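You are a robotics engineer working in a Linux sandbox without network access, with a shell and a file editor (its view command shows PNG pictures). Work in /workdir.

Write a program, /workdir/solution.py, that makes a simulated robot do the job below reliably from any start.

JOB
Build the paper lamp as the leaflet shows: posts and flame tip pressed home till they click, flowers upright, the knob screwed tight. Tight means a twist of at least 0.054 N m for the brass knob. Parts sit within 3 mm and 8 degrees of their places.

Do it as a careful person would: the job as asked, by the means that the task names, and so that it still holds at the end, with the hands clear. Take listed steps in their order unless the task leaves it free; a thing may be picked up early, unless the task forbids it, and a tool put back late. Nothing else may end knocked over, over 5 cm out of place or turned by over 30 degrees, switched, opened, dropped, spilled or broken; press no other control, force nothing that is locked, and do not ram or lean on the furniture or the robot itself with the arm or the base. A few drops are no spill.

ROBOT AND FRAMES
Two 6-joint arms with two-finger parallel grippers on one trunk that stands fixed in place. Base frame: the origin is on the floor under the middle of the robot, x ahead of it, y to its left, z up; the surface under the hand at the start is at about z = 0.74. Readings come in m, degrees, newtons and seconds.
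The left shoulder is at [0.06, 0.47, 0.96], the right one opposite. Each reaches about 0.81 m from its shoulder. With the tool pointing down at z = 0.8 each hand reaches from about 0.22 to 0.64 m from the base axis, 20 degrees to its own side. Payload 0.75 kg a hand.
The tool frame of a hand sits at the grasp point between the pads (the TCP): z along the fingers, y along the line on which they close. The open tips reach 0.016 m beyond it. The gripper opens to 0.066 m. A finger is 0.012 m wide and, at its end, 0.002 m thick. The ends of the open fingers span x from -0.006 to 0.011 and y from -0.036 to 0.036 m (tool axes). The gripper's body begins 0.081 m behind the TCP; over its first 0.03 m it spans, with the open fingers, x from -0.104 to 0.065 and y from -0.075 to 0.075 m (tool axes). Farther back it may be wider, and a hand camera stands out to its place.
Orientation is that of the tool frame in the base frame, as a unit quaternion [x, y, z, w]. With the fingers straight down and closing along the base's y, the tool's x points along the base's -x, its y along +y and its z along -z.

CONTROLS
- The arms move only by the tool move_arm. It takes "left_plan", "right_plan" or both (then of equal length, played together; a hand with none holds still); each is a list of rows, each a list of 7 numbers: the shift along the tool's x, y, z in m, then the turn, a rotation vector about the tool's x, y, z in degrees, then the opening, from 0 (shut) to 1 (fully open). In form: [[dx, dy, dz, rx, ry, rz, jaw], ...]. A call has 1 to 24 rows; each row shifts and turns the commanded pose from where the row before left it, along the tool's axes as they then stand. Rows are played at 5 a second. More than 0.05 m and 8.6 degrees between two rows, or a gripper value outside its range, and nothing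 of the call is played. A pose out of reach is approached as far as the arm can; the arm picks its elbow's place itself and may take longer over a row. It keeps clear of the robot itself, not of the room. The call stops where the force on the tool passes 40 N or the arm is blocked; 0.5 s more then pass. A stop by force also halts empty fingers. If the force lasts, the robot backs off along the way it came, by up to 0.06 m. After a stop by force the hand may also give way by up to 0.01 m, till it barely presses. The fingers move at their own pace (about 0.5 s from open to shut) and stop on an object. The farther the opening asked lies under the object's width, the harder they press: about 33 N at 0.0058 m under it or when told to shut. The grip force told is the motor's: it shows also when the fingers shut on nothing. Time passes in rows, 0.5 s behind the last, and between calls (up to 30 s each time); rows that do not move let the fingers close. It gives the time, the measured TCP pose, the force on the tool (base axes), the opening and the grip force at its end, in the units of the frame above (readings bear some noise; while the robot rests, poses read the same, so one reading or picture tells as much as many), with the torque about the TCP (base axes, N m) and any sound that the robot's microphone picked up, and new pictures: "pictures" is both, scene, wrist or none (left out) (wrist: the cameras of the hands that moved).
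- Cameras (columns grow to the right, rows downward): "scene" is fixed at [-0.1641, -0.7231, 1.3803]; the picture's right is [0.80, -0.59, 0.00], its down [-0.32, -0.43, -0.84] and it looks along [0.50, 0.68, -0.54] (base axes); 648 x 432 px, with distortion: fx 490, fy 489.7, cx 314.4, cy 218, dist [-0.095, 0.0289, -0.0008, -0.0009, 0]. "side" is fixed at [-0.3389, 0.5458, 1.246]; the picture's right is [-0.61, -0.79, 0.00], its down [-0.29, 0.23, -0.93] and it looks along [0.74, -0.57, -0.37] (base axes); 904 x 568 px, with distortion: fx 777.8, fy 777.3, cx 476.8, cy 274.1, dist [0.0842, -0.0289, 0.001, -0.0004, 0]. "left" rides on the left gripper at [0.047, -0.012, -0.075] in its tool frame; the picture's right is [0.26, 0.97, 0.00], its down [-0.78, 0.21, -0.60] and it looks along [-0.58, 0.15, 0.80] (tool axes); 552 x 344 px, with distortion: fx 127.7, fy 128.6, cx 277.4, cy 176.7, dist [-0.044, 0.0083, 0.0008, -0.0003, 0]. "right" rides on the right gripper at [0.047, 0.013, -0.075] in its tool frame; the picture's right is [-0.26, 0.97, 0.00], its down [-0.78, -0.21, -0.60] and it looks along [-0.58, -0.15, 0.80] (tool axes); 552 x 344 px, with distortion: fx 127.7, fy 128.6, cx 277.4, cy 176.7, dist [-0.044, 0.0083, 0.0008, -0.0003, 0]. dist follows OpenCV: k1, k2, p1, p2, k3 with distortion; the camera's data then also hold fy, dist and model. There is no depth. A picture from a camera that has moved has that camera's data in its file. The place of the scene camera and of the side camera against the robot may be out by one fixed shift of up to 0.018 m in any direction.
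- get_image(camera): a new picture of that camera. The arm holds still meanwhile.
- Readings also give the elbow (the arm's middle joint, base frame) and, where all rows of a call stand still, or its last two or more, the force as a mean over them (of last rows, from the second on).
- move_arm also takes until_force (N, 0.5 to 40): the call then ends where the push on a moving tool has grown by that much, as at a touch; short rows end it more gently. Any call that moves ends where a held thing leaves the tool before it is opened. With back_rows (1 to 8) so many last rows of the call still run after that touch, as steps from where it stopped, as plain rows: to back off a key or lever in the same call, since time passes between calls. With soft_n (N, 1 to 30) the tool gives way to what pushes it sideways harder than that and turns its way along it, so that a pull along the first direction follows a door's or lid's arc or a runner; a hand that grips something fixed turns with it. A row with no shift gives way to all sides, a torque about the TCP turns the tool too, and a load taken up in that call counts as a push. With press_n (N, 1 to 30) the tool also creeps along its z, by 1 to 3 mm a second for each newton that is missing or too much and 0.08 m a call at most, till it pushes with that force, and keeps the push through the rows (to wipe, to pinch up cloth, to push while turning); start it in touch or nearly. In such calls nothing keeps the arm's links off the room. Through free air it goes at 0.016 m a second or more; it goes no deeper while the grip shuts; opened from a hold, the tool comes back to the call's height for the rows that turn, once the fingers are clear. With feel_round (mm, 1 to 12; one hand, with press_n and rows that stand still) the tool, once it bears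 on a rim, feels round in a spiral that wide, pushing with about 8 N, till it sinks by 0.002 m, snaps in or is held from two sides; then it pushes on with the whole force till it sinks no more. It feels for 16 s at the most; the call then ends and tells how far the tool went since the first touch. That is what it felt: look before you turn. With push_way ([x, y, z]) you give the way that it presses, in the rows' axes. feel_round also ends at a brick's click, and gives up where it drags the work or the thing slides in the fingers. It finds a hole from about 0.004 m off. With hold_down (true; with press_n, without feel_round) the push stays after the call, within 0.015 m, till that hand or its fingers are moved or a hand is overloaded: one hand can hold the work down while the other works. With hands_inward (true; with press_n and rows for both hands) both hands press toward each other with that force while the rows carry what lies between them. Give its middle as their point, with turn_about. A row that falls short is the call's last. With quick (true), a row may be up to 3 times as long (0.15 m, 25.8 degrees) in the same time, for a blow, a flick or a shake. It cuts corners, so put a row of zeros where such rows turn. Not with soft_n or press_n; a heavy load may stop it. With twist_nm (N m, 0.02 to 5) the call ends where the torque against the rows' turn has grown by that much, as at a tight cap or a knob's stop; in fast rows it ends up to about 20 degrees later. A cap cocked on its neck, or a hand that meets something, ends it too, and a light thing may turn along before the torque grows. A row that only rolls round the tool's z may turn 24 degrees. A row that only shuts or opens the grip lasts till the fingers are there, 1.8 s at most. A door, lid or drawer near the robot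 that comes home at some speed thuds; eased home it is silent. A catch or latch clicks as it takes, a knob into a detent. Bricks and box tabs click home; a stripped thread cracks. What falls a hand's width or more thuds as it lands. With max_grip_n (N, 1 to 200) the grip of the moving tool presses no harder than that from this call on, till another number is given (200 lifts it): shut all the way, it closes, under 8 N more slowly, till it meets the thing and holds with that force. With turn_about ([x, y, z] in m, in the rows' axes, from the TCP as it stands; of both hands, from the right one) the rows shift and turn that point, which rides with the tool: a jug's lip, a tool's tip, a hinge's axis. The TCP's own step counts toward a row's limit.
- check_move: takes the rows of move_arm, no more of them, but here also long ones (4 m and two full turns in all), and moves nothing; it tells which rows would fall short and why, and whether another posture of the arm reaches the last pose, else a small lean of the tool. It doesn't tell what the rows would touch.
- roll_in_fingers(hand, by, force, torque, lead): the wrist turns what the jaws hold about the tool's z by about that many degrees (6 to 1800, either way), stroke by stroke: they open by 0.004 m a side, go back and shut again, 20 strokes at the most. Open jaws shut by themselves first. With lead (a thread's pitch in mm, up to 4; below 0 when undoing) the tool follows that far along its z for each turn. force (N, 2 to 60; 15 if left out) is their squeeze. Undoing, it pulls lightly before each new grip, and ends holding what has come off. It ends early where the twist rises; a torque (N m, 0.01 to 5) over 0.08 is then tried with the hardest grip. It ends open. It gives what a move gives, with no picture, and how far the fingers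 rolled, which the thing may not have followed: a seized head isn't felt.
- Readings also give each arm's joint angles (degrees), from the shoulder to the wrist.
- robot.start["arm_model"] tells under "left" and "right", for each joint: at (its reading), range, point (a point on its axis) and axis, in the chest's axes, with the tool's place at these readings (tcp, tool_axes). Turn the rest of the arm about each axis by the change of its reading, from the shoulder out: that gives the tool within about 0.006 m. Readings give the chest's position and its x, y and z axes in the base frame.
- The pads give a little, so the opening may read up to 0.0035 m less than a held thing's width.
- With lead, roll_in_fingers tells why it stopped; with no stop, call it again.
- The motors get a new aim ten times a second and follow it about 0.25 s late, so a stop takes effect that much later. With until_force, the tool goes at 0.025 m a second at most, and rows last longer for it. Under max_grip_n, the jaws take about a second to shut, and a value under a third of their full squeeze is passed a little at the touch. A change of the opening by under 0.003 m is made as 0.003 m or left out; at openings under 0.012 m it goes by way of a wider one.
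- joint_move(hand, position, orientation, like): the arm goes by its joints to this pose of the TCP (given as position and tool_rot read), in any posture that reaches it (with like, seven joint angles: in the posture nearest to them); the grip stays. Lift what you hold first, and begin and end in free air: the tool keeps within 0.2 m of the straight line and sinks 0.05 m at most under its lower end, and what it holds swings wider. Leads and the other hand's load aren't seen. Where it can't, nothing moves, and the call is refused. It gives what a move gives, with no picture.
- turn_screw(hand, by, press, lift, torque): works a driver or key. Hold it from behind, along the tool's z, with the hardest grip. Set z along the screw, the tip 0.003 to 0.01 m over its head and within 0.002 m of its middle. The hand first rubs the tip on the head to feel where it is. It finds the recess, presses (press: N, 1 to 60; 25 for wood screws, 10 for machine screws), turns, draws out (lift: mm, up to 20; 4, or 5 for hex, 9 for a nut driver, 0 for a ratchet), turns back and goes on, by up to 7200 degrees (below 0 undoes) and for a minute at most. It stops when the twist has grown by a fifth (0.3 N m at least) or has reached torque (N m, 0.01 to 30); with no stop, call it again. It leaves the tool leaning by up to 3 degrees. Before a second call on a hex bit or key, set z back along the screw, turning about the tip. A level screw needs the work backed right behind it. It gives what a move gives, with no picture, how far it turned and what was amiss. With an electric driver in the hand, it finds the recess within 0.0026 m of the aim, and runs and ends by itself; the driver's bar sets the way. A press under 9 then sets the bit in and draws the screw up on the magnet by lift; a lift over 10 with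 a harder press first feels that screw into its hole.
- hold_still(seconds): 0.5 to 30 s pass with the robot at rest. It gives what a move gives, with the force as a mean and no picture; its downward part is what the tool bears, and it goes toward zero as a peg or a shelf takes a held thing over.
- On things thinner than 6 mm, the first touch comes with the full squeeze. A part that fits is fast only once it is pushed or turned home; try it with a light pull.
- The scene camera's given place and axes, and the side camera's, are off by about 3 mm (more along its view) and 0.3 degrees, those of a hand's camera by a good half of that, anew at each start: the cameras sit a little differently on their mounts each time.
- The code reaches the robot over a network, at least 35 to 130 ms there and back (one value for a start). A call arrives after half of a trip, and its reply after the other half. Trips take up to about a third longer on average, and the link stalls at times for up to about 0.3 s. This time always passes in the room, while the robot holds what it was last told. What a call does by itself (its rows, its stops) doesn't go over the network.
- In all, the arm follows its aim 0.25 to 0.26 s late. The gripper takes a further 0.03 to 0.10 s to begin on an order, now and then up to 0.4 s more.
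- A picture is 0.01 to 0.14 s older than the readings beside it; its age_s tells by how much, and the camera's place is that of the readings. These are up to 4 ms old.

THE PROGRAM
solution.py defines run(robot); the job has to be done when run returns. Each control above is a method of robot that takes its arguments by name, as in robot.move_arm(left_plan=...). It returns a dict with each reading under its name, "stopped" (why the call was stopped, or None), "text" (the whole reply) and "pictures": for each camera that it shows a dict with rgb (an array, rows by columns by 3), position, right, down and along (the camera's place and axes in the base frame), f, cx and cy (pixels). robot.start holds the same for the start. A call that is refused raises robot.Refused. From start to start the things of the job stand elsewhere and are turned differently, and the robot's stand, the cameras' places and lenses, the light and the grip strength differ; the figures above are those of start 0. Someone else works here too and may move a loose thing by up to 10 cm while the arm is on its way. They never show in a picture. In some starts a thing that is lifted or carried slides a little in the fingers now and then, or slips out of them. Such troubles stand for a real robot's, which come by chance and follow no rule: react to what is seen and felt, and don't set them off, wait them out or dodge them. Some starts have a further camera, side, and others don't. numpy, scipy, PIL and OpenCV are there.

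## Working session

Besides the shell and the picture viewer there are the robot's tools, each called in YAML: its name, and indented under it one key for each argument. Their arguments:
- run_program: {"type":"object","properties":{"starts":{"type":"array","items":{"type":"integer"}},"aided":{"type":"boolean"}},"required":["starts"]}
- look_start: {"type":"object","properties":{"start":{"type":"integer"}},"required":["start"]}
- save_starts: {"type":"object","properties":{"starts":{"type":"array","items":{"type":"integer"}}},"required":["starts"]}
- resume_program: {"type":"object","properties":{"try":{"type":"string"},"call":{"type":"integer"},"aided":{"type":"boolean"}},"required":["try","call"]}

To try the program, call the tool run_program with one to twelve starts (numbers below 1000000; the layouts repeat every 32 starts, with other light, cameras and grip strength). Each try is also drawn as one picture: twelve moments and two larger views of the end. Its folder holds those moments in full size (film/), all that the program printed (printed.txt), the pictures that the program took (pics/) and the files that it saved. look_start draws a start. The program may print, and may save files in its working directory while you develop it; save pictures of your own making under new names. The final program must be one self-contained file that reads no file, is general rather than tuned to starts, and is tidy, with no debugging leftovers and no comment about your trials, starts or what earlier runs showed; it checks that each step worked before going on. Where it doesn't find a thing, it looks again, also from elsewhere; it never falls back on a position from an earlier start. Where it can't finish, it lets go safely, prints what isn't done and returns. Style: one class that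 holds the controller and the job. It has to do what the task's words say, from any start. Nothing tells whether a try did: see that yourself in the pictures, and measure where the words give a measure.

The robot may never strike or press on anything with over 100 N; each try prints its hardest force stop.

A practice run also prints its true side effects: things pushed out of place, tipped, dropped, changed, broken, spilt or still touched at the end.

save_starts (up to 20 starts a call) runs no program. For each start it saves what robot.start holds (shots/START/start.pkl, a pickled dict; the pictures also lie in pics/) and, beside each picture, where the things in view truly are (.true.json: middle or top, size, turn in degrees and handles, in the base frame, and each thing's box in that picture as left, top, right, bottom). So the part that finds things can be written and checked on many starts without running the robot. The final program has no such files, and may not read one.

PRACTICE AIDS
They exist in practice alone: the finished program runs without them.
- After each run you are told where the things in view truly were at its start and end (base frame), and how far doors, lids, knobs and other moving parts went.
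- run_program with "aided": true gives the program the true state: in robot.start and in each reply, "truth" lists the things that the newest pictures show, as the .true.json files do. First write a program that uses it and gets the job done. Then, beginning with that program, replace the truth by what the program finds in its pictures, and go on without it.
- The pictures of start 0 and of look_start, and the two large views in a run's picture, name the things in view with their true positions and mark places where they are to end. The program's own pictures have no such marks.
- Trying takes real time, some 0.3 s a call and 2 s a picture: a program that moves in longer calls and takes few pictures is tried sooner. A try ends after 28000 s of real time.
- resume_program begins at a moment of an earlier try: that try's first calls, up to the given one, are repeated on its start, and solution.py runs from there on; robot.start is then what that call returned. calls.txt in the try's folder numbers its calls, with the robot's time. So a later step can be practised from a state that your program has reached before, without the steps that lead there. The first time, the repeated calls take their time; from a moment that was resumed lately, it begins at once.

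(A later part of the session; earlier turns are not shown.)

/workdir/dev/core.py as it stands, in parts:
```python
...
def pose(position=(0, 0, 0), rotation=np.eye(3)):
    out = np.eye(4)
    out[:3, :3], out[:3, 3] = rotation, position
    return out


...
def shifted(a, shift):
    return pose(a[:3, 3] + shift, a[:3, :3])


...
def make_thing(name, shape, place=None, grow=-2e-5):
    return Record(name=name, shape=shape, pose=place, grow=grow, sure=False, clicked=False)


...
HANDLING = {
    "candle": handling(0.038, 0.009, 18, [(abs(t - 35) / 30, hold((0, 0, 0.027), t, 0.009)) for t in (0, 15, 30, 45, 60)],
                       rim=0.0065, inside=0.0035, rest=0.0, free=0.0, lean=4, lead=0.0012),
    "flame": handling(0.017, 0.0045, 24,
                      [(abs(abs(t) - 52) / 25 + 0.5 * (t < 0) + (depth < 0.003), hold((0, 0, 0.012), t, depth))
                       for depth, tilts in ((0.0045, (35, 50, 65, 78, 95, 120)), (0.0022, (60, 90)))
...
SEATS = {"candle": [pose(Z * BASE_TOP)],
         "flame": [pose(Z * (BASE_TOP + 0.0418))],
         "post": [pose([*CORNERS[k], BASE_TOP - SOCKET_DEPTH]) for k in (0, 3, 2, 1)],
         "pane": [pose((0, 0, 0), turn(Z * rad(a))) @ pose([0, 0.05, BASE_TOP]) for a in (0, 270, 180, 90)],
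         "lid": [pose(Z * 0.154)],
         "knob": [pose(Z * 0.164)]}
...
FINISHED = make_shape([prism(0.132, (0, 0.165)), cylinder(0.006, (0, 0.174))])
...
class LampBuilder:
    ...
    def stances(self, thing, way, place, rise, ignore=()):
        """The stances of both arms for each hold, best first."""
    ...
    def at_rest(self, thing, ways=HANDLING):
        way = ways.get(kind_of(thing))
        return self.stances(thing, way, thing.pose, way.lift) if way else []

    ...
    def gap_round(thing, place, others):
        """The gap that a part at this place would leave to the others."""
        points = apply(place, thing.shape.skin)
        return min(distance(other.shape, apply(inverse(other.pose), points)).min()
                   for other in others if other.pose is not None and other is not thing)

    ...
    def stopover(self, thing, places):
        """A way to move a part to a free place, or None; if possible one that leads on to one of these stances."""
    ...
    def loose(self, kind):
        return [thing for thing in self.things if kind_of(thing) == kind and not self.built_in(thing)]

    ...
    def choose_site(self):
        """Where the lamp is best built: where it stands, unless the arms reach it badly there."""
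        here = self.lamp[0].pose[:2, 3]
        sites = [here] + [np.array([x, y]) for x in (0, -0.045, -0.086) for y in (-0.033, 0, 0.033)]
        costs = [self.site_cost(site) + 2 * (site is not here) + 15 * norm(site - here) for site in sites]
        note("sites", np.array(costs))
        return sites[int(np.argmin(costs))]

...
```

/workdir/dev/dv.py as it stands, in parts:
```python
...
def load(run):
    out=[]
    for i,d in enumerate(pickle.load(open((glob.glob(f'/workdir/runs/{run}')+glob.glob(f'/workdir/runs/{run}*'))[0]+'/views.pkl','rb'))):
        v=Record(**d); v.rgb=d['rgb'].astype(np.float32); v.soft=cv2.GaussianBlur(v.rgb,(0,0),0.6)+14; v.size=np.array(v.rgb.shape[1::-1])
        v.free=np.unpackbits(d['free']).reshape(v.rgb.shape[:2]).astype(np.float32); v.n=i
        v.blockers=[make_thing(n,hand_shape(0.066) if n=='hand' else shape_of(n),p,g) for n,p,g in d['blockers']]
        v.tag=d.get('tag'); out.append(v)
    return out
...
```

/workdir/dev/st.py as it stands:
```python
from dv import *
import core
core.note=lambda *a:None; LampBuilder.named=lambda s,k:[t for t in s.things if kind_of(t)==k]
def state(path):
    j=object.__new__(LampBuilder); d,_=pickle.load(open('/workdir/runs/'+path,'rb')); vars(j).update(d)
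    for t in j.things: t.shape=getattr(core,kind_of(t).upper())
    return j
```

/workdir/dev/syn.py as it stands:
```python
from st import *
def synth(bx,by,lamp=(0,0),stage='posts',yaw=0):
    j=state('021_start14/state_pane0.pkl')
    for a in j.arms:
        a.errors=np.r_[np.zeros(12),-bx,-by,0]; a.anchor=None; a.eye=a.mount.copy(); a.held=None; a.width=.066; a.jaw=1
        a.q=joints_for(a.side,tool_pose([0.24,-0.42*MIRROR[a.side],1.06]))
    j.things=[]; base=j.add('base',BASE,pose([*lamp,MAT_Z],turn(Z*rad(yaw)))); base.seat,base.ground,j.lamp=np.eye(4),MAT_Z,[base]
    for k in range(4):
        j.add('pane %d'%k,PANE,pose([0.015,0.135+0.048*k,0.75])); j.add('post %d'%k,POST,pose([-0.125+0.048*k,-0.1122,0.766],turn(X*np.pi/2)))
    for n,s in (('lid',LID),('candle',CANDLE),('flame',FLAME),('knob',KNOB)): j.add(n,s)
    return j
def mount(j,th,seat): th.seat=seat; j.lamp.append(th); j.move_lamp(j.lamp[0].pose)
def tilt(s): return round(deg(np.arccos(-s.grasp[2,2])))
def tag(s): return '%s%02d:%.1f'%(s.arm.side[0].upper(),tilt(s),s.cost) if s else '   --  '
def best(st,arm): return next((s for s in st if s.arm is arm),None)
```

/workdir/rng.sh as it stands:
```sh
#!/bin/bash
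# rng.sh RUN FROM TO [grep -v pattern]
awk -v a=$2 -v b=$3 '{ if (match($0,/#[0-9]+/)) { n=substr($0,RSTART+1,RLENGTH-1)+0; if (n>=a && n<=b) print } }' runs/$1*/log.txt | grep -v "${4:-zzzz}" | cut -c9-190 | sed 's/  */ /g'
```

View /workdir/pics/a.png

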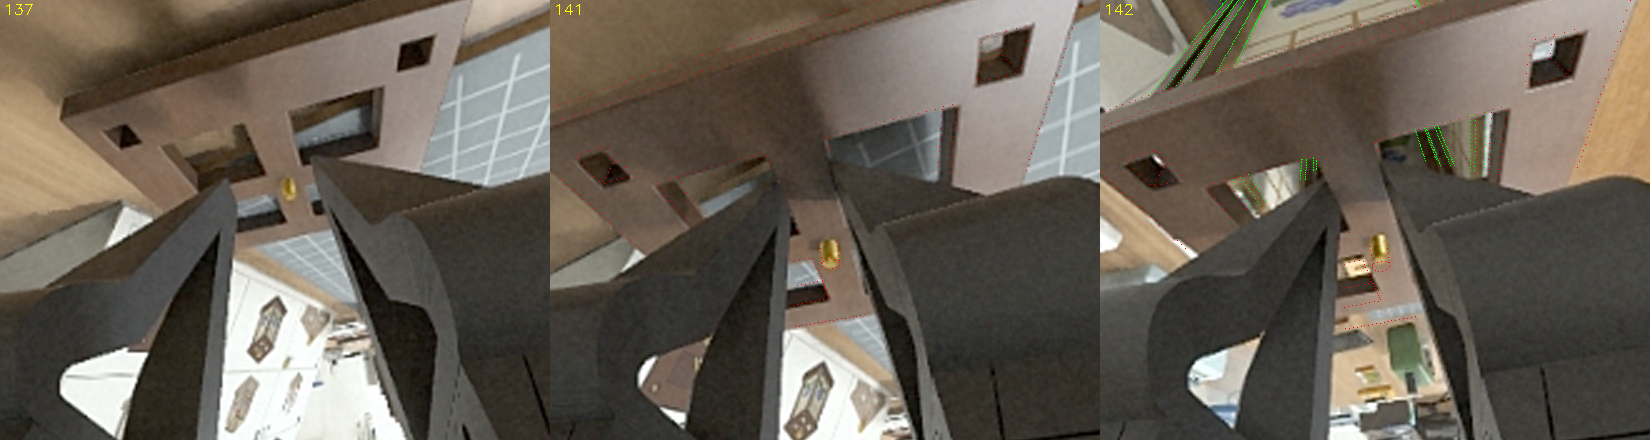

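```bash
cd /workdir && for f in runs/0{29,30}*/log.txt; do echo "== $(dirname $f | cut -c6-)"; awk '/route flame/{on=1} /SAVED 03/{on=0} on' $f | grep "route\| in \|press\|heard\|TROUBLE" | cut -c14-120 | sed 's/  */ /g; s/\[[^]]*,.*//; s/^[^ ]*\] //; s/ press /p/; s/!! move_arm None//' | head -14 | tr '\n' '|' | cut -c1-420; echo; done
```

```text
== 029_start0
 route flame 1.01 left left 50.0 50.0| in [ 0.85 -2.20 6.55]|p4 [-0.15 -0.61 5.93] |p7 [-0.25 -0.38 5.44] |p10 [-0.29 -0.87 3.94] |p13 [-0.29 -0.78 4.00] |  ['heard: snap']|p16 [-0.93 -0.23 -0.42] |

== 029_start1
 route flame 1.84 right right 35.0 35.0| in [ 0.10 0.04 7.48]|p4 [-0.51 -0.41 6.62] |p7 [-0.45 -0.45 6.25] |p10 [-1.43 -0.90 4.86] |p13 [-1.61 -1.31 3.94] |p16 [-3.22 -2.38 1.37] |p19 [-3.43 -2.33 1.29] |p22 [-3.58 -2.56 1.17] |p25 [-3.69 -2.66 1.06] |p28 [-6.43 -4.36 -3.95] |p4 [-0.25 0.74 -0.17] |p7 [-0.98 -0.12 -0.20] |p10 [-1.14 -0.30 -0.20] |

== 029_start16
 route flame 1.05 left left 50.0 50.0| in [ 1.14 -0.09 6.70]|p4 [ 0.33 -0.04 6.49] |p7 [ 0.44 -0.00 5.79] |p10 [ 0.46 -0.25 4.40] |p13 [ 0.97 -0.55 4.32] |p16 [ 1.22 -0.89 1.73] |  ['heard: snap']|p19 [ 1.14 -0.75 -0.05] |

== 029_start17
 route flame 1.24 right right 50.0 50.0| in [ 0.10 0.01 7.77]|p4 [-0.10 0.02 7.24] |p7 [-0.05 0.03 6.06] |p10 [ 0.19 0.35 4.93] |p13 [-0.47 -0.28 5.11] |p16 [-0.08 -0.13 3.92] |  ['heard: snap']|p19 [-0.49 -0.16 0.16] |

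== 029_start19
 route flame 1.25 left left 50.0 50.0| in [ 1.39 -0.81 7.98]|p4 [-0.11 0.99 7.38] |p7 [ 0.53 -0.05 6.36] |p10 [ 0.16 0.36 6.47] |p13 [-0.21 1.08 6.45] |p16 [-0.53 0.90 4.47] |p19 [-0.24 0.81 3.86] |  ['heard: snap']|p22 [-0.80 1.96 -0.76] |

== 029_start4
 route flame 1.47 right right 50.0 50.0| in [ 1.28 0.08 6.26]|p4 [ 0.70 0.21 6.12] |p7 [ 0.79 0.49 5.21] |p10 [ 0.75 0.17 2.77] |  ['heard: snap']|p13 [ 1.25 0.59 0.46] |

== 030_start0
 route flame 1.03 left left 50.0 50.0| in [ 1.35 -0.02 8.42]|p4 [ 1.04 0.19 8.47] |p7 [ 0.79 0.39 8.25] |p10 [ 0.86 0.30 8.15] |p13 [ 3.79 1.84 5.90] |p16 [ 4.09 2.28 4.27] |p19 [ 3.42 2.74 0.54] |p22 [ 3.83 1.73 -0.07] |p25 [ 1.75 1.06 -5.41] | TROUBLE the flame does not sit in its place| route flame 0.7 right right 50.0 50.0| TROUBLE the flame is not where it was| route flame 0.71 left left 50.0 50.0|

== 030_start10
 route flame 1.94 right right 50.0 50.0| in [ 2.30 0.11 8.92]|p4 [-0.71 -0.72 8.77] |p7 [-0.32 -0.52 7.26] |p10 [ 0.54 -0.12 6.46] |p13 [-1.05 -1.43 6.74] |p16 [-0.97 -0.69 4.54] |p19 [-0.65 -0.58 3.75] |  ['heard: snap']|p22 [-1.76 0.01 -0.77] |

== 030_start16
 route flame 1.08 left left 50.0 50.0| in [ 1.88 -1.41 7.41]|p4 [-0.44 0.56 8.33] |p7 [ 0.58 -0.02 7.53] |p10 [ 0.96 -0.29 7.32] |p13 [ 1.23 -1.08 3.17] |p16 [ 1.23 -1.08 2.07] |  ['heard: snap']|p19 [ 1.34 -1.15 -0.61] |

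== 030_start17
 route flame 1.22 right right 50.0 50.0| in [ 0.46 0.58 7.16]|p4 [-0.83 -1.03 7.34] |p7 [ 0.28 0.41 6.17] |p10 [ 0.47 0.63 5.66] |p13 [ 0.24 0.27 5.37] |p16 [ 0.06 -0.06 5.38] |p19 [ 0.32 0.18 3.33] |  ['heard: snap']|p22 [-0.17 0.14 -0.53] |

== 030_start19
 route flame 1.25 left left 50.0 50.0| in [ 0.27 -0.92 7.91]|p4 [-0.79 0.50 8.21] |p7 [-0.81 -0.29 6.68] |p10 [-0.68 -0.83 5.45] |p13 [-0.71 -0.94 4.53] |p16 [-1.18 0.58 5.15] |p19 [-3.17 1.44 2.12] |p22 [-2.98 1.18 1.74] |p25 [-3.08 1.26 -2.42] |p28 [-2.42 1.57 -5.55] |p4 [-0.28 0.36 -0.04] |p7 [-1.08 0.56 -0.53] |p10 [-0.86 1.09 -0.82] |

== 030_start3
 route flame 1.15 left left 50.0 50.0| in [ 0.33 -0.34 6.97]|p4 [ 0.13 -0.08 6.73] |p7 [ 0.03 0.13 6.25] |p10 [-0.26 0.21 4.65] |p13 [-0.34 0.28 3.58] |  ['heard: snap']|p16 [-0.94 0.60 -0.31] |

== 030_start6
 route flame 2.16 right right 50.0 50.0| in [ 0.30 0.00 7.35]|p4 [-0.19 -0.40 7.22] |p7 [ 0.42 -0.15 5.81] |p10 [ 0.01 -0.38 4.62] |p13 [ 0.01 -0.45 4.12] |p16 [ 0.41 -0.24 3.27] |  ['heard: snap']|p19 [-0.06 -0.50 -0.18] |

== 030_start7
 route flame 1.15 left left 50.0 50.0| in [-0.07 -0.06 6.41]|p4 [-0.07 0.06 5.79] |p7 [-0.36 0.31 4.55] |p10 [-0.07 0.23 3.83] |  ['heard: snap']|p13 [-0.57 0.72 0.14] |
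```

```bash
cd /workdir; for r in 029_start1 030_start19; do awk '/route flame/{on=1} /SAVED 03/{on=0} on' runs/$r/log.txt | grep -v " look \| lamp " | sed -n '14,40p' | cut -c9-120 | sed 's/  */ /g'; cat runs/$r/printed.txt | head -5; done
```

```text
#99] press 13 [-1.61 -1.31 3.94] [10.3, 9.0, 17.1]
#100] press 16 [-3.22 -2.38 1.37] [-1.5, -2.0, 17.6]
#101] press 19 [-3.43 -2.33 1.29] [-4.5, -4.0, 21.7]
#102] press 22 [-3.58 -2.56 1.17] [8.2, 5.4, 27.1]
#103] press 25 [-3.69 -2.66 1.06] [1.0, 2.7, 27.3]
#104] press 28 [-6.43 -4.36 -3.95] [-0.3, 1.3, 30.3]
#112] misfit flame 0.76 100 [ 0.02 -0.00 1.05] [ 0.66 -0.71 -0.00] [ 0.50 0.27 0.12 0.57 0.81]
#116] take flame 0.61 42 [-0.02 0.20 0.08]
#119] gripped 0.015 33.4 [-0.55 0.49 -0.78]
#120] press 4 [-0.25 0.74 -0.17] [8.7, 7.6, 9.3]
#121] press 7 [-0.98 -0.12 -0.20] [-0.1, -0.1, 9.3]
#122] press 10 [-1.14 -0.30 -0.20] [-7.0, -4.4, 11.6]
#123] press 13 [-1.33 -0.40 -0.31] [3.5, 3.0, 16.9]
#124] press 16 [-1.32 -0.59 -0.50] [6.0, 4.1, 20.4]
#125] press 19 [-1.72 -1.02 -0.62] [10.7, 7.8, 25.9]
#126] press 22 [-2.25 -1.31 -0.53] [5.7, 4.9, 27.8]
#127] !! move_arm None ['heard: snap']
#127] press 25 [-2.66 -1.84 -0.65] [10.5, 8.8, 29.4]
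The knob is tight, with about 0.13 N m.
#129] press 13 [-0.71 -0.94 4.53] [-3.1, 4.7, 14.9]
#130] press 16 [-1.18 0.58 5.15] [5.0, -12.2, 8.4]
#131] press 19 [-3.17 1.44 2.12] [-0.3, -3.0, 21.7]
#132] press 22 [-2.98 1.18 1.74] [-6.8, 12.0, 26.5]
#133] press 25 [-3.08 1.26 -2.42] [-2.3, 2.2, 26.4]
#134] press 28 [-2.42 1.57 -5.55] [-1.2, -1.5, 28.5]
#142] misfit flame 0.71 92 [-0.23 0.40 2.84] [-0.86 -0.35 0.00] [ 0.29 0.20 0.07 0.49 0.63]
#145] misfit flame 0.61 77 [-0.25 0.35 3.49] [ 0.58 -1.09 0.00] [ 0.25 0.46 0.14 0.67 0.51]
#148] misfit flame 0.65 49 [ 0.39 -0.32 2.53] [-0.03 -0.91 -0.00] [ 0.53 0.60 0.30 0.69 0.56]
#154] take flame 0.45 14 [ 0.10 0.13 0.06]
#157] gripped 0.0151 25.6 [-0.29 0.19 0.25]
#158] press 4 [-0.28 0.36 -0.04] [8.0, 7.8, 0.0]
#159] press 7 [-1.08 0.56 -0.53] [10.3, 10.1, 3.1]
#160] press 10 [-0.86 1.09 -0.82] [-7.8, -7.1, 14.4]
#161] press 13 [-1.20 0.82 -0.87] [8.9, 10.5, 8.1]
#162] !! move_arm None ['heard: snap']
#162] press 16 [-0.59 0.85 -2.88] [-7.1, -6.0, 16.2]
Trouble: the right arm stopped: stopped in row 9 (right hand): the force on the tool passed its limit at 40 N (the readings are from after the stop); the commanded pose is now the measured one.
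The knob is tight, with about 0.16 N m.
```

```bash
cd /workdir && for r in 029_start1 030_start6 030_start10 030_start17; do echo == $r; awk '/sites/{on=1} /route post/{on=0} on' runs/$r/log.txt | grep "sites\|drag\| lamp \|take\|gripped\|relay\|TROU" | cut -c9-75 | sed 's/  */ /g' | tail -22 | paste - - | cut -c1-150; done
```

```text
== 029_start1
#131] sites [ 27.65 25.31 29.50 47.19 6.53 7.07 11.75 	#145] take candle 0.96 117 [-0.42 -0.25 -0.03]
#148] gripped 0.0364 33.1 [-0.23 -0.17 -0.52]	#151] lamp 0.67 405 [-22.82 -12.31 747.83] -1.12 [ 0.03 0.02 0
#151] drag [-1.43 -0.65 2.70]	#154] lamp 0.67 404 [-48.32 -24.10 748.03] -0.97 [ 0.02 0.02 0
#154] drag [-1.01 -0.50 2.70]	#157] lamp 0.69 419 [-73.39 -32.89 748.23] -0.66 [ 0.03 0.02 0
#157] drag [-1.12 -0.57 2.98]	#159] lamp 0.71 426 [-83.16 -34.68 748.37] -0.82 [ 0.03 0.02 0
#159] drag [-1.25 -0.69 1.30]	#163] lamp 0.91 708 [-82.99 -34.77 747.85] -0.9 [ 0.05 0.06 0.
== 030_start6
#134] sites [ 28.12 25.37 29.66 47.15 6.53 7.00 10.68 	#144] relay knob [-115.00 150.00 748.00] 0.37 1.67
#148] take knob 0.75 90 [ 0.49 -0.39 -0.01]	#151] gripped 0.0263 33.1 [ 0.97 -0.67 0.24]
#172] take candle 0.89 110 [-0.54 -0.76 -0.04]	#175] gripped 0.0364 32.7 [-0.03 0.39 1.38]
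#178] lamp 0.73 444 [-24.84 -11.04 747.71] -1.15 [ 0.03 0.02 0	#178] drag [-1.71 -1.05 3.04]
#181] lamp 0.75 445 [-52.18 -22.81 748.12] -3.94 [ 0.03 0.02 0	#181] drag [-1.46 -0.95 0.89]
#184] lamp 0.75 447 [-79.42 -32.63 748.19] -5.81 [ 0.02 0.02 0	#184] drag [-1.52 -0.74 1.24]
#186] lamp 0.72 434 [-83.71 -33.55 748.26] -6.01 [ 0.03 0.02 0	#186] drag [-1.40 -0.66 2.71]
#190] lamp 0.91 694 [-83.55 -33.26 747.99] -5.9 [ 0.06 0.07 0.	
== 030_start10
#138] sites [ 27.41 25.24 28.88 46.57 6.53 6.90 9.69 	#152] take candle 0.91 115 [-0.54 0.38 -0.02]
#155] gripped 0.0365 29.1 [ 0.48 0.21 -0.46]	#158] lamp 0.7 398 [-23.86 -10.96 747.76] -0.22 [ 0.03 0.02 0.
#158] drag [-1.30 -0.90 3.04]	#161] lamp 0.36 225 [-47.04 -15.70 747.89] -0.35 [ 0.06 0.03 0
#161] lamp 0.45 299 [-41.60 -15.86 747.82] -0.33 [ 0.02 0.01 0	#161] lamp 0.45 298 [-41.58 -15.85 747.82] -0.33 [ 0.14 0.08 0
#161] lamp 0.65 437 [-34.39 -15.71 747.68] -0.25 [ 0.01 0.01 0	#161] lamp 0.66 438 [-34.39 -15.70 747.67] -0.25 [ 0.08 0.08 0
#161] drag [-18.81 -4.14 6.71]	#164] lamp 0.13 80 [-69.93 -19.19 747.95] -0.11 [ 0.11 0.10 0.
#164] lamp 0.25 168 [-62.77 -15.72 747.89] -0.6 [ 0.04 0.03 0.	#164] TROUBLE the lamp is not where it was
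#186] sites [ 4.23 25.32 29.45 46.97 6.00 6.51 9.57 	#194] relay knob [-115.00 150.00 748.00] 0.56 1.29
#197] take knob 0.78 92 [ 0.09 0.52 -0.09]	#201] gripped 0.0265 28.4 [ 1.02 0.92 -0.35]
== 030_start17
#139] sites [ 9.70 6.91 11.25 32.77 5.79 5.81 6.10 	#153] take candle 0.98 125 [-0.17 0.39 0.06]
#156] gripped 0.0365 23.0 [ 0.19 1.43 -0.19]	#159] lamp 0.73 392 [-20.83 6.24 747.94] 1.83 [ 0.02 0.02 0.
#159] drag [-1.09 -0.85 0.72]	#162] lamp 0.67 359 [-43.18 12.60 747.90] 1.37 [ 0.02 0.02 0.
#162] drag [-0.99 -0.92 1.17]	#165] lamp 0.78 415 [-67.34 23.10 748.00] 3.67 [ 0.02 0.02 0.
#165] drag [-1.01 -1.03 0.09]	#168] lamp 0.75 395 [-83.92 31.50 748.48] 6.9 [ 0.02 0.02 0.2
#168] drag [-0.90 -1.22 0.53]	#172] lamp 0.9 657 [-83.05 31.59 747.69] 6.87 [ 0.05 0.06 0.3
```

```bash
cd /workdir && ./rng.sh 030_start17 135 155 " look " | cut -c1-150; ./rng.sh 030_start17 625 660 " look " | cut -c1-150 | head -12; cd dev; cat > t_site.py <<'EOF'
from syn import *
j=state('030_start17/state_03.pkl'); knob=j.loose('knob')[0]; base=j.lamp[0]
print(1e3*knob.pose[:3,3],knob.pose[2,2]); site=j.choose_site(); print(site); here=base.pose[:2,3]
ghosts=[make_thing("lamp", FINISHED, shifted(base.pose, np.append(way * (site - here), 0))) for way in (1, 0.5, 0)]
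j.things+=ghosts
places = j.stances(knob, HANDLING["knob"], ghosts[0].pose @ SEATS["knob"][0], 0.03, ghosts[1:])
print([tag(s) for s in places],[tag(s) for s in j.at_rest(knob)],j.gap_round(knob,knob.pose,ghosts))
print(j.stopover(knob,places))
EOF
python3 t_site.py | cut -c1-400 | head
```

```text
#135] !! move_arm None ['heard: snap']
#135] press 22 [-0.17 0.14 -0.53] [-5.4, -6.9, 23.0]
#139] SAVED 03 139
#139] sites [ 9.70 6.91 11.25 32.77 5.79 5.81 6.10 5.85 5.17 5.11]
#147] confirm knob 0.76 0.88 [ 0.99 -0.18 -1.01]
#153] take candle 0.98 125 [-0.17 0.39 0.06]
#625] lamp 0.81 2403 [-81.56 31.73 747.92] 6.15 [ 0.07 0.08 0.67 0.56 0.53 0.13]
#625] misfit lid 0.85 1131 [ 0.65 -0.25 0.88] [ 0.06 0.48 0.09] [ 0.04 0.05 0.02 0.06 0.06 0.03]
#625] SAVED 12 625
#625] TROUBLE the knob is out of reach
#625] TROUBLE the knob is out of reach
#625] TROUBLE the knob is out of reach
#625] TROUBLE the knob is out of reach
#625] TROUBLE the knob is out of reach
#625] TROUBLE the knob is out of reach
#625] GAVE UP the knob is out of reach Traceback (most recent call last):
[-99.36  97.08 747.61] 0.99785339642158
[-0.09  0.03]
['R20:0.4', 'L20:0.4', 'R35:0.6', 'L35:0.6', 'R20:0.8', 'L20:0.9', 'L50:1.0', 'R35:1.1', 'L35:1.1', 'R50:1.1', 'R50:1.3', 'L50:1.3', 'L65:1.4', 'R65:1.4', 'R65:1.6', 'L65:1.6'] [] -0.015832157722439844
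None
```

```bash
cd /workdir/dev && cat t_fl2.py | head -30; python3 - <<'EOF'
import pickle,numpy as np
T=pickle.load(open('truths.pkl','rb')); print(type(T), list(T)[:3] if isinstance(T,dict) else len(T)); print(T[9])
EOF
```

```text
from syn import *
T=pickle.load(open('truths.pkl','rb'))
def scene(s):
    t=T[s]; bx,by=t['lamp base'][0]['centre'][:2]; j=synth(bx,by); o=np.array([bx,by,0])
    P=lambda n:np.array(t[n][0]['centre'])-o
    j.named('lid')[0].pose=resting(LID,turn(Z*rad(t['lattice lid'][0]['yaw'])),P('lattice lid')[:2])
    j.named('knob')[0].pose=resting(KNOB,np.eye(3),P('brass knob')[:2])
    mount(j,j.named('candle')[0],SEATS['candle'][0])
    return j,P
def tl(s): return int(round(deg(np.arctan2(-s.grasp[2,0],-s.grasp[2,2]))))
if __name__=='__main__':
  for s in map(int,sys.argv[1:]):
    j,P=scene(s); f=j.named('flame')[0]; f.pose=pose(P('flame tip')); places=j.at_seat(f,SEATS['flame'][0]); out=[]; t0=time.time()
    for a in range(0,360,45):
        f.pose=resting(FLAME,turn(Z*rad(a))@turn(Y*rad(85))@turn(Z*np.random.rand()*6),P('flame tip')[:2])
        takes=j.at_rest(f); r=j.pair(takes,places)
        out.append('%s%4d:%.1f'%(r.take.arm.side[0],tl(r.take),r.cost) if r else '(%2d takes)'%len(takes))
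    print('%2d'%s,(P('flame tip')[:2]*1e3).astype(int),*out,'%.1fs'%((time.time()-t0)/8),flush=True)
<class 'dict'> [0, 1, 2]
{'battery candle': [{'name': 'battery candle', 'centre': [0.399, 0.042, 0.769], 'size': [0.038, 0.038, 0.05], 'yaw': 95.0, 'tilt': 18, 'foot_top_z': [0.739, 0.799], 'box': [516, 360, 561, 413]}, {'name': 'battery candle', 'centre': [0.399, 0.042, 0.769], 'size': [0.038, 0.038, 0.05], 'yaw': 95.0, 'tilt': 18, 'foot_top_z': [0.739, 0.799], 'box': [303, 188, 320, 211]}, {'name': 'battery candle', 'centre': [0.399, 0.042, 0.769], 'size': [0.038, 0.038, 0.05], 'yaw': 95.0, 'tilt': 18, 'foot_top_z': [0.739, 0.799], 'box': [324, 113, 347, 132]}, {'name': 'battery candle', 'centre': [0.399, 0.042, 0.769], 'size': [0.038, 0.038, 0.05], 'yaw': 95.0, 'tilt': 18, 'foot_top_z': [0.739, 0.799], 'box': [179, 92, 205, 112]}], 'paper pane': [{'name': 'paper pane', 'centre': [0.585, 0.185, 0.815], 'size': [0.09, 0.004, 0.13], 'yaw': 0.0, 'tilt': 0, 'foot_top_z': [0.75, 0.88], 'box': [276, 287, 352, 402]}, {'name': 'paper pane', 'centre': [0.585, 0.233, 0.815], 'size': [0.09, 0.004, 0.13], 'yaw': 0.0, 'tilt': 0, 'foot_top_z': [0.75, 0.88], 'box': [239, 301, 321, 422]}, {'name': 'paper pane', 'centre': [0.585, 0.281, 0.815], 'size': [0.09, 0.004, 0.13], 'yaw': 0.0, 'tilt': 0, 'foot_top_z': [0.75, 0.88], 'box': [199, 317, 285, 445]}, {'name': 'paper pane', 'centre': [0.585, 0.329, 0.815], 'size': [0.09, 0.004, 0.13], 'yaw': 0.0, 'tilt': 0, 'foot_top_z': [0.75, 0.88], 'box': [153, 333, 244, 471]}, {'name': 'paper pane', 'centre': [0.585, 0.185, 0.815], 'size': [0.09, 0.004, 0.13], 'yaw': 0.0, 'tilt': 0, 'foot_top_z': [0.75, 0.88], 'box': [391, 181, 428, 232]}, {'name': 'paper pane', 'centre': [0.585, 0.233, 0.815], 'size': [0.09, 0.004, 0.13], 'yaw': 0.0, 'tilt': 0, 'foot_top_z':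 [0.75, 0.88], 'box': [409, 171, 443, 222]}, {'name': 'paper pane', 'centre': [0.585, 0.281, 0.815], 'size': [0.09, 0.004, 0.13], 'yaw': 0.0, 'tilt': 0, 'foot_top_z': [0.75, 0.88], 'box': [423, 161, 458, 212]}, {'name': 'paper pane', 'centre': [0.585, 0.329, 0.815], 'size': [0.09, 0.004, 0.13], 'yaw': 0.0, 'tilt': 0, 'foot_top_z': [0.75, 0.88], 'box': [437, 152, 472, 202]}, {'name': 'paper pane', 'centre': [0.585, 0.185, 0.815], 'size': [0.09, 0.004, 0.13], 'yaw': 0.0, 'tilt': 0, 'foot_top_z': [0.75, 0.88], 'box': [380, 186, 421, 214]}, {'name': 'paper pane', 'centre': [0.585, 0.233, 0.815], 'size': [0.09, 0.004, 0.13], 'yaw': 0.0, 'tilt': 0, 'foot_top_z': [0.75, 0.88], 'box': [414, 185, 429, 210]}, {'name': 'paper pane', 'centre': [0.585, 0.281, 0.815], 'size': [0.09, 0.004, 0.13], 'yaw': 0.0, 'tilt': 0, 'foot_top_z': [0.75, 0.88]}, {'name': 'paper pane', 'centre': [0.585, 0.329, 0.815], 'size': [0.09, 0.004, 0.13], 'yaw': 0.0, 'tilt': 0, 'foot_top_z': [0.75, 0.88]}, {'name': 'paper pane', 'centre': [0.585, 0.185, 0.815], 'size': [0.09, 0.004, 0.13], 'yaw': 0.0, 'tilt': 0, 'foot_top_z': [0.75, 0.88], 'box': [244, 161, 251, 206]}, {'name': 'paper pane', 'centre': [0.585, 0.233, 0.815], 'size': [0.09, 0.004, 0.13], 'yaw': 0.0, 'tilt': 0, 'foot_top_z': [0.75, 0.88], 'box': [260, 163, 266, 207]}, {'name': 'paper pane', 'centre': [0.585, 0.281, 0.815], 'size': [0.09, 0.004, 0.13], 'yaw': 0.0, 'tilt': 0, 'foot_top_z': [0.75, 0.88], 'box': [275, 165, 283, 209]}, {'name': 'paper pane', 'centre': [0.585, 0.329, 0.815], 'size': [0.09, 0.004, 0.13], 'yaw': 0.0, 'tilt': 0, 'foot_top_z': [0.75, 0.88], 'box': [288, 167, 300, 210]}], 'lattice lid': [{'name': 'lattice lid', 'centre': [0.48, -0.348, 0.758], 'size': [0.128, 0.128, 0.02], 'yaw': -92.0, 'tilt': 0, 'foot_top_z': [0.748, 0.768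], 'box': [548, 264, 659, 307]}, {'name': 'lattice lid', 'centre': [0.48, -0.348, 0.758], 'size': [0.128, 0.128, 0.02], 'yaw': -92.0, 'tilt': 0, 'foot_top_z': [0.748, 0.768], 'box': [149, 277, 229, 357]}, {'name': 'lattice lid', 'centre': [0.48, -0.348, 0.758], 'size': [0.128, 0.128, 0.02], 'yaw': -92.0, 'tilt': 0, 'foot_top_z': [0.748, 0.768], 'box': [178, 154, 222, 181]}, {'name': 'lattice lid', 'centre': [0.48, -0.348, 0.758], 'size': [0.128, 0.128, 0.02], 'yaw': -92.0, 'tilt': 0, 'foot_top_z': [0.748, 0.768], 'box': [-36, 62, 90, 137]}], 'flame tip': [{'name': 'flame tip', 'centre': [0.586, 0.155, 0.757], 'size': [0.018, 0.018, 0.035], 'yaw': -15.0, 'tilt': 86, 'foot_top_z': [0.747, 0.767]}, {'name': 'flame tip', 'centre': [0.586, 0.155, 0.757], 'size': [0.018, 0.018, 0.035], 'yaw': -15.0, 'tilt': 86, 'foot_top_z': [0.747, 0.767], 'box': [390, 223, 400, 237]}, {'name': 'flame tip', 'centre': [0.586, 0.155, 0.757], 'size': [0.018, 0.018, 0.035], 'yaw': -15.0, 'tilt': 86, 'foot_top_z': [0.747, 0.767]}, {'name': 'flame tip', 'centre': [0.586, 0.155, 0.757], 'size': [0.018, 0.018, 0.035], 'yaw': -15.0, 'tilt': 86, 'foot_top_z': [0.747, 0.767], 'box': [238, 164, 244, 172]}], 'grooved post': [{'name': 'grooved post', 'centre': [0.445, -0.139, 0.766], 'size': [0.016, 0.016, 0.155], 'yaw': -146.0, 'tilt': 90, 'foot_top_z': [0.758, 0.774], 'box': [538, 302, 596, 351]}, {'name': 'grooved post', 'centre': [0.493, -0.139, 0.766], 'size': [0.016, 0.016, 0.155], 'yaw': -146.0, 'tilt': 90, 'foot_top_z': [0.758, 0.774], 'box': [503, 296, 564, 344]}, {'name': 'grooved post', 'centre': [0.541, -0.139, 0.766], 'size': [0.016, 0.016, 0.155], 'yaw': -146.0, 'tilt': 90, 'foot_top_z': [0.758, 0.774], 'box': [471, 290, 533, 336]}, {'name': 'grooved post', 'centre': [0.589, -0.139, 0.766], 'size':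 [0.016, 0.016, 0.155], 'yaw': -146.0, 'tilt': 90, 'foot_top_z': [0.758, 0.774], 'box': [440, 285, 503, 329]}, {'name': 'grooved post', 'centre': [0.445, -0.139, 0.766], 'size': [0.016, 0.016, 0.155], 'yaw': -146.0, 'tilt': 90, 'foot_top_z': [0.758, 0.774], 'box': [230, 230, 289, 271]}, {'name': 'grooved post', 'centre': [0.493, -0.139, 0.766], 'size': [0.016, 0.016, 0.155], 'yaw': -146.0, 'tilt': 90, 'foot_top_z': [0.758, 0.774], 'box': [241, 244, 301, 287]}, {'name': 'grooved post', 'centre': [0.541, -0.139, 0.766], 'size': [0.016, 0.016, 0.155], 'yaw': -146.0, 'tilt': 90, 'foot_top_z': [0.758, 0.774], 'box': [253, 259, 313, 303]}, {'name': 'grooved post', 'centre': [0.589, -0.139, 0.766], 'size': [0.016, 0.016, 0.155], 'yaw': -146.0, 'tilt': 90, 'foot_top_z': [0.758, 0.774], 'box': [265, 275, 326, 320]}, {'name': 'grooved post', 'centre': [0.445, -0.139, 0.766], 'size': [0.016, 0.016, 0.155], 'yaw': -146.0, 'tilt': 90, 'foot_top_z': [0.758, 0.774], 'box': [239, 145, 295, 164]}, {'name': 'grooved post', 'centre': [0.493, -0.139, 0.766], 'size': [0.016, 0.016, 0.155], 'yaw': -146.0, 'tilt': 90, 'foot_top_z': [0.758, 0.774], 'box': [245, 161, 297, 178]}, {'name': 'grooved post', 'centre': [0.541, -0.139, 0.766], 'size': [0.016, 0.016, 0.155], 'yaw': -146.0, 'tilt': 90, 'foot_top_z': [0.758, 0.774], 'box': [251, 174, 299, 189]}, {'name': 'grooved post', 'centre': [0.589, -0.139, 0.766], 'size': [0.016, 0.016, 0.155], 'yaw': -146.0, 'tilt': 90, 'foot_top_z': [0.758, 0.774], 'box': [256, 186, 302, 199]}, {'name': 'grooved post', 'centre': [0.445, -0.139, 0.766], 'size': [0.016, 0.016, 0.155], 'yaw': -146.0, 'tilt': 90, 'foot_top_z': [0.758, 0.774], 'box': [79, 99, 157, 121]}, {'name': 'grooved post', 'centre': [0.493, -0.139, 0.766], 'size': [0.016, 0.016, 0.155], 'yaw': -146.0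, 'tilt': 90, 'foot_top_z': [0.758, 0.774], 'box': [96, 120, 164, 139]}, {'name': 'grooved post', 'centre': [0.541, -0.139, 0.766], 'size': [0.016, 0.016, 0.155], 'yaw': -146.0, 'tilt': 90, 'foot_top_z': [0.758, 0.774], 'box': [110, 137, 154, 146]}, {'name': 'grooved post', 'centre': [0.589, -0.139, 0.766], 'size': [0.016, 0.016, 0.155], 'yaw': -146.0, 'tilt': 90, 'foot_top_z': [0.758, 0.774]}], 'brass knob': [{'name': 'brass knob', 'centre': [0.403, 0.22, 0.751], 'size': [0.028, 0.028, 0.022], 'yaw': -145.0, 'tilt': 0, 'foot_top_z': [0.74, 0.762], 'box': [432, 459, 463, 493]}, {'name': 'brass knob', 'centre': [0.403, 0.22, 0.751], 'size': [0.028, 0.028, 0.022], 'yaw': -145.0, 'tilt': 0, 'foot_top_z': [0.74, 0.762], 'box': [360, 164, 371, 175]}, {'name': 'brass knob', 'centre': [0.403, 0.22, 0.751], 'size': [0.028, 0.028, 0.022], 'yaw': -145.0, 'tilt': 0, 'foot_top_z': [0.74, 0.762], 'box': [404, 98, 424, 113]}, {'name': 'brass knob', 'centre': [0.403, 0.22, 0.751], 'size': [0.028, 0.028, 0.022], 'yaw': -145.0, 'tilt': 0, 'foot_top_z': [0.74, 0.762], 'box': [262, 109, 273, 122]}], 'lamp base': [{'name': 'lamp base', 'centre': [0.57, 0.05, 0.762], 'size': [0.132, 0.132, 0.029], 'yaw': -90.0, 'tilt': 0, 'foot_top_z': [0.748, 0.777], 'box': [350, 325, 483, 405]}, {'name': 'lamp base', 'centre': [0.57, 0.05, 0.762], 'size': [0.132, 0.132, 0.029], 'yaw': -90.0, 'tilt': 0, 'foot_top_z': [0.748, 0.777], 'box': [318, 212, 396, 286]}, {'name': 'lamp base', 'centre': [0.57, 0.05, 0.762], 'size': [0.132, 0.132, 0.029], 'yaw': -90.0, 'tilt': 0, 'foot_top_z': [0.748, 0.777], 'box': [312, 159, 344, 198]}, {'name': 'lamp base', 'centre': [0.57, 0.05, 0.762], 'size': [0.132, 0.132, 0.029], 'yaw': -90.0, 'tilt': 0, 'foot_top_z': [0.748, 0.777], 'box': [179, 136, 232, 179]}], 'grey craft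 board': [{'name': 'grey craft board', 'centre': [0.535, 0.05, 0.758], 'size': [0.88, 0.24, 0.036], 'yaw': -90.0, 'tilt': 0, 'foot_top_z': [0.74, 0.776], 'box': [-7, 264, 656, 579]}, {'name': 'grey craft board', 'centre': [0.535, 0.05, 0.758], 'size': [0.88, 0.24, 0.036], 'yaw': -90.0, 'tilt': 0, 'foot_top_z': [0.74, 0.776], 'box': [165, 131, 502, 395]}, {'name': 'grey craft board', 'centre': [0.535, 0.05, 0.758], 'size': [0.88, 0.24, 0.036], 'yaw': -90.0, 'tilt': 0, 'foot_top_z': [0.74, 0.776], 'box': [186, 67, 589, 210]}, {'name': 'grey craft board', 'centre': [0.535, 0.05, 0.758], 'size': [0.88, 0.24, 0.036], 'yaw': -90.0, 'tilt': 0, 'foot_top_z': [0.74, 0.776], 'box': [-37, 60, 355, 189]}], 'right pencil drawer': [{'name': 'right pencil drawer', 'centre': [0.592, -0.038, 0.652], 'handles': [[0.4, -0.038, 0.681]], 'moves': 'slides', 'axis': [-1.0, 0.0, 0.0], 'now': 0.0, 'shut_open': [0.0, 0.3], 'box': [433, 371, 618, 565]}, {'name': 'right pencil drawer', 'centre': [0.592, -0.038, 0.652], 'handles': [[0.4, -0.038, 0.681]], 'moves': 'slides', 'axis': [-1.0, 0.0, 0.0], 'now': 0.0, 'shut_open': [0.0, 0.3]}, {'name': 'right pencil drawer', 'centre': [0.592, -0.038, 0.652], 'handles': [[0.4, -0.038, 0.681]], 'moves': 'slides', 'axis': [-1.0, 0.0, 0.0], 'now': 0.0, 'shut_open': [0.0, 0.3]}, {'name': 'right pencil drawer', 'centre': [0.592, -0.038, 0.652], 'handles': [[0.4, -0.038, 0.681]], 'moves': 'slides', 'axis': [-1.0, 0.0, 0.0], 'now': 0.0, 'shut_open': [0.0, 0.3]}], 'calculator clear button': [{'name': 'calculator clear button', 'centre': [0.691, 0.24, 0.756], 'handles': [[0.691, 0.24, 0.757]], 'moves': 'slides', 'axis': [0.0, 0.0, -1.0], 'now': -0.0, 'shut_open': [0.0, 0.002]}, {'name': 'calculator clear button', 'centre': [0.691, 0.24, 0.756], 'handles': [[0.691, 0.24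, 0.757]], 'moves': 'slides', 'axis': [0.0, 0.0, -1.0], 'now': -0.0, 'shut_open': [0.0, 0.002], 'box': [444, 237, 455, 247]}, {'name': 'calculator clear button', 'centre': [0.691, 0.24, 0.756], 'handles': [[0.691, 0.24, 0.757]], 'moves': 'slides', 'axis': [0.0, 0.0, -1.0], 'now': -0.0, 'shut_open': [0.0, 0.002]}, {'name': 'calculator clear button', 'centre': [0.691, 0.24, 0.756], 'handles': [[0.691, 0.24, 0.757]], 'moves': 'slides', 'axis': [0.0, 0.0, -1.0], 'now': -0.0, 'shut_open': [0.0, 0.002]}]}
```

```bash
cd /workdir && grep -n "LOOKS" -A9 src/55_find.py | head -40; grep -n "def fit_part" -A14 src/55_find.py; grep -n "def sightings" -A24 src/55_find.py; grep -n "def leeway" -A10 src/40_shape.py; grep -n "def make_thing" -A4 src/40_shape.py
```

```text
15:LOOKS = {"candle": looks("pale", rests((0, 1)), rests((90, 8), (-18, 1))),
16-         "flame": looks("yellow", rests((86, 12)), rests((0, 1))),
17-         "knob": looks("yellow", rests((0, 1), (68, 8)), rests((180, 1))),
18-         "lid": looks("dark", rests((0, 48))[:12]),
19-         "base": looks("dark", rests((0, 48))[:12]),
20-         "pane": looks("wood", [], [turn(Z * rad(a)) @ turn(X * np.pi / 2) for a in range(0, 180, 10)]),
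21-         "post": looks("dark", rests((90, 36)))}
22-
23-
24-def tint(view, points, kind):
--
65:        colour, trust = tint(view, points, LOOKS[kind_of(thing)].tint)
66-        sums += [[colour[part] @ trust[part], trust[part].sum()] for part in (inner, outer & ~inner)]
67-    return (sums[:, 0] / (sums[:, 1] + 3)) @ [1, -1]
68-
69-
70-def fit_part(views, thing, shift, lean):
71-    """An edge fit of a single part that may be off by this much (m, degrees), with its contrast."""
72-    spin = lean if kind_of(thing) in ("base", "lid", "post", "pane") else 0
73-    fit = fit_edges(views, [thing], leeway(shift, lean, spin, thing.pose[:3, :3]), middle_of(thing))
74-    fit.contrast = contrast(views, copy_at(thing, fit.pose))
--
80:    look, shape, step = LOOKS[kind_of(thing)], thing.shape, 0.003
81-    cells = np.stack(np.meshgrid(np.arange(-0.21, 0.095, step), np.arange(-0.53, 0.47, step), indexing="ij"), -1)
82-    level = MAT_Z + 0.55 * (shape.high - shape.low).min()
83-    points, total, known = np.c_[cells.reshape(-1, 2), np.full(cells.size // 2, level)], 0.0, 1e-9
84-    for view in views:
85-        way = view.pose[:3, 3] - points
86-        colour, trust = tint(view, points, look.tint)
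87-        weight = trust * unblocked(view, points, others_in(view, thing)) * way[:, 2] ** 4 / norm(way, axis=1) ** 6
88-        total, known = total + weight * colour, known + weight
89-    plan, known = ((each.reshape(cells.shape[:2])).astype(np.float32) for each in (total / known, known > 0.3))
70:def fit_part(views, thing, shift, lean):
71-    """An edge fit of a single part that may be off by this much (m, degrees), with its contrast."""
72-    spin = lean if kind_of(thing) in ("base", "lid", "post", "pane") else 0
73-    fit = fit_edges(views, [thing], leeway(shift, lean, spin, thing.pose[:3, :3]), middle_of(thing))
74-    fit.contrast = contrast(views, copy_at(thing, fit.pose))
75-    return fit
76-
77-
78-def sightings(views, thing, count=4):
79-    """Fits of a part at the places where the views show most of its colour, best first."""
80-    look, shape, step = LOOKS[kind_of(thing)], thing.shape, 0.003
81-    cells = np.stack(np.meshgrid(np.arange(-0.21, 0.095, step), np.arange(-0.53, 0.47, step), indexing="ij"), -1)
82-    level = MAT_Z + 0.55 * (shape.high - shape.low).min()
83-    points, total, known = np.c_[cells.reshape(-1, 2), np.full(cells.size // 2, level)], 0.0, 1e-9
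84-    for view in views:
78:def sightings(views, thing, count=4):
79-    """Fits of a part at the places where the views show most of its colour, best first."""
80-    look, shape, step = LOOKS[kind_of(thing)], thing.shape, 0.003
81-    cells = np.stack(np.meshgrid(np.arange(-0.21, 0.095, step), np.arange(-0.53, 0.47, step), indexing="ij"), -1)
82-    level = MAT_Z + 0.55 * (shape.high - shape.low).min()
83-    points, total, known = np.c_[cells.reshape(-1, 2), np.full(cells.size // 2, level)], 0.0, 1e-9
84-    for view in views:
85-        way = view.pose[:3, 3] - points
86-        colour, trust = tint(view, points, look.tint)
87-        weight = trust * unblocked(view, points, others_in(view, thing)) * way[:, 2] ** 4 / norm(way, axis=1) ** 6
88-        total, known = total + weight * colour, known + weight
89-    plan, known = ((each.reshape(cells.shape[:2])).astype(np.float32) for each in (total / known, known > 0.3))
90-    reach = np.arange(-33, 34) * step
91-    patch = np.stack(np.meshgrid(reach, reach, [0.0], indexing="ij"), -1).reshape(-1, 3)
92-    answers = []
93-    for rotation in look.rests:
94-        local = inverse(resting(shape, rotation, np.zeros(2)))
95-        inner = hidden(shape, apply(local, Z * 9), apply(local, patch + Z * DESK_Z)).reshape(67, 67).astype(np.float32)
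96-        outer = cv2.dilate(inner, cv2.getStructuringElement(cv2.MORPH_ELLIPSE, (7, 7))) - inner
97-        inside, around = (cv2.filter2D(plan * known, -1, mask, borderType=0)
98-                          / (cv2.filter2D(known, -1, mask, borderType=0) + 0.15 * mask.sum()) for mask in (inner, outer))
99-        answers.append((inside - around) * (cv2.filter2D(known, -1, inner, borderType=0) > 0.5 * inner.sum()))
100-    answers, fits, first = np.array(answers), [], np.max(answers)
101-    for _ in range(count):
102-        best = answers.max()
232:def leeway(shift, tilt, spin, axes=np.eye(3)):
233-    """Twists along and about the given axes: shifts in m, tilts (about x and y) and spin (about z) in degrees."""
234-    sizes = np.r_[np.broadcast_to(shift, 3), rad(np.broadcast_to(tilt, 2)), rad(spin)]
235-    return (np.kron(np.eye(2), axes) * sizes)[:, sizes > 0]
236-
237-
238-def make_thing(name, shape, place=None, grow=-2e-5):
239-    return Record(name=name, shape=shape, pose=place, grow=grow, sure=False, clicked=False)
240-
241-
242-def copy_at(thing, place):
238:def make_thing(name, shape, place=None, grow=-2e-5):
239-    return Record(name=name, shape=shape, pose=place, grow=grow, sure=False, clicked=False)
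240-
241-
242-def copy_at(thing, place):
```

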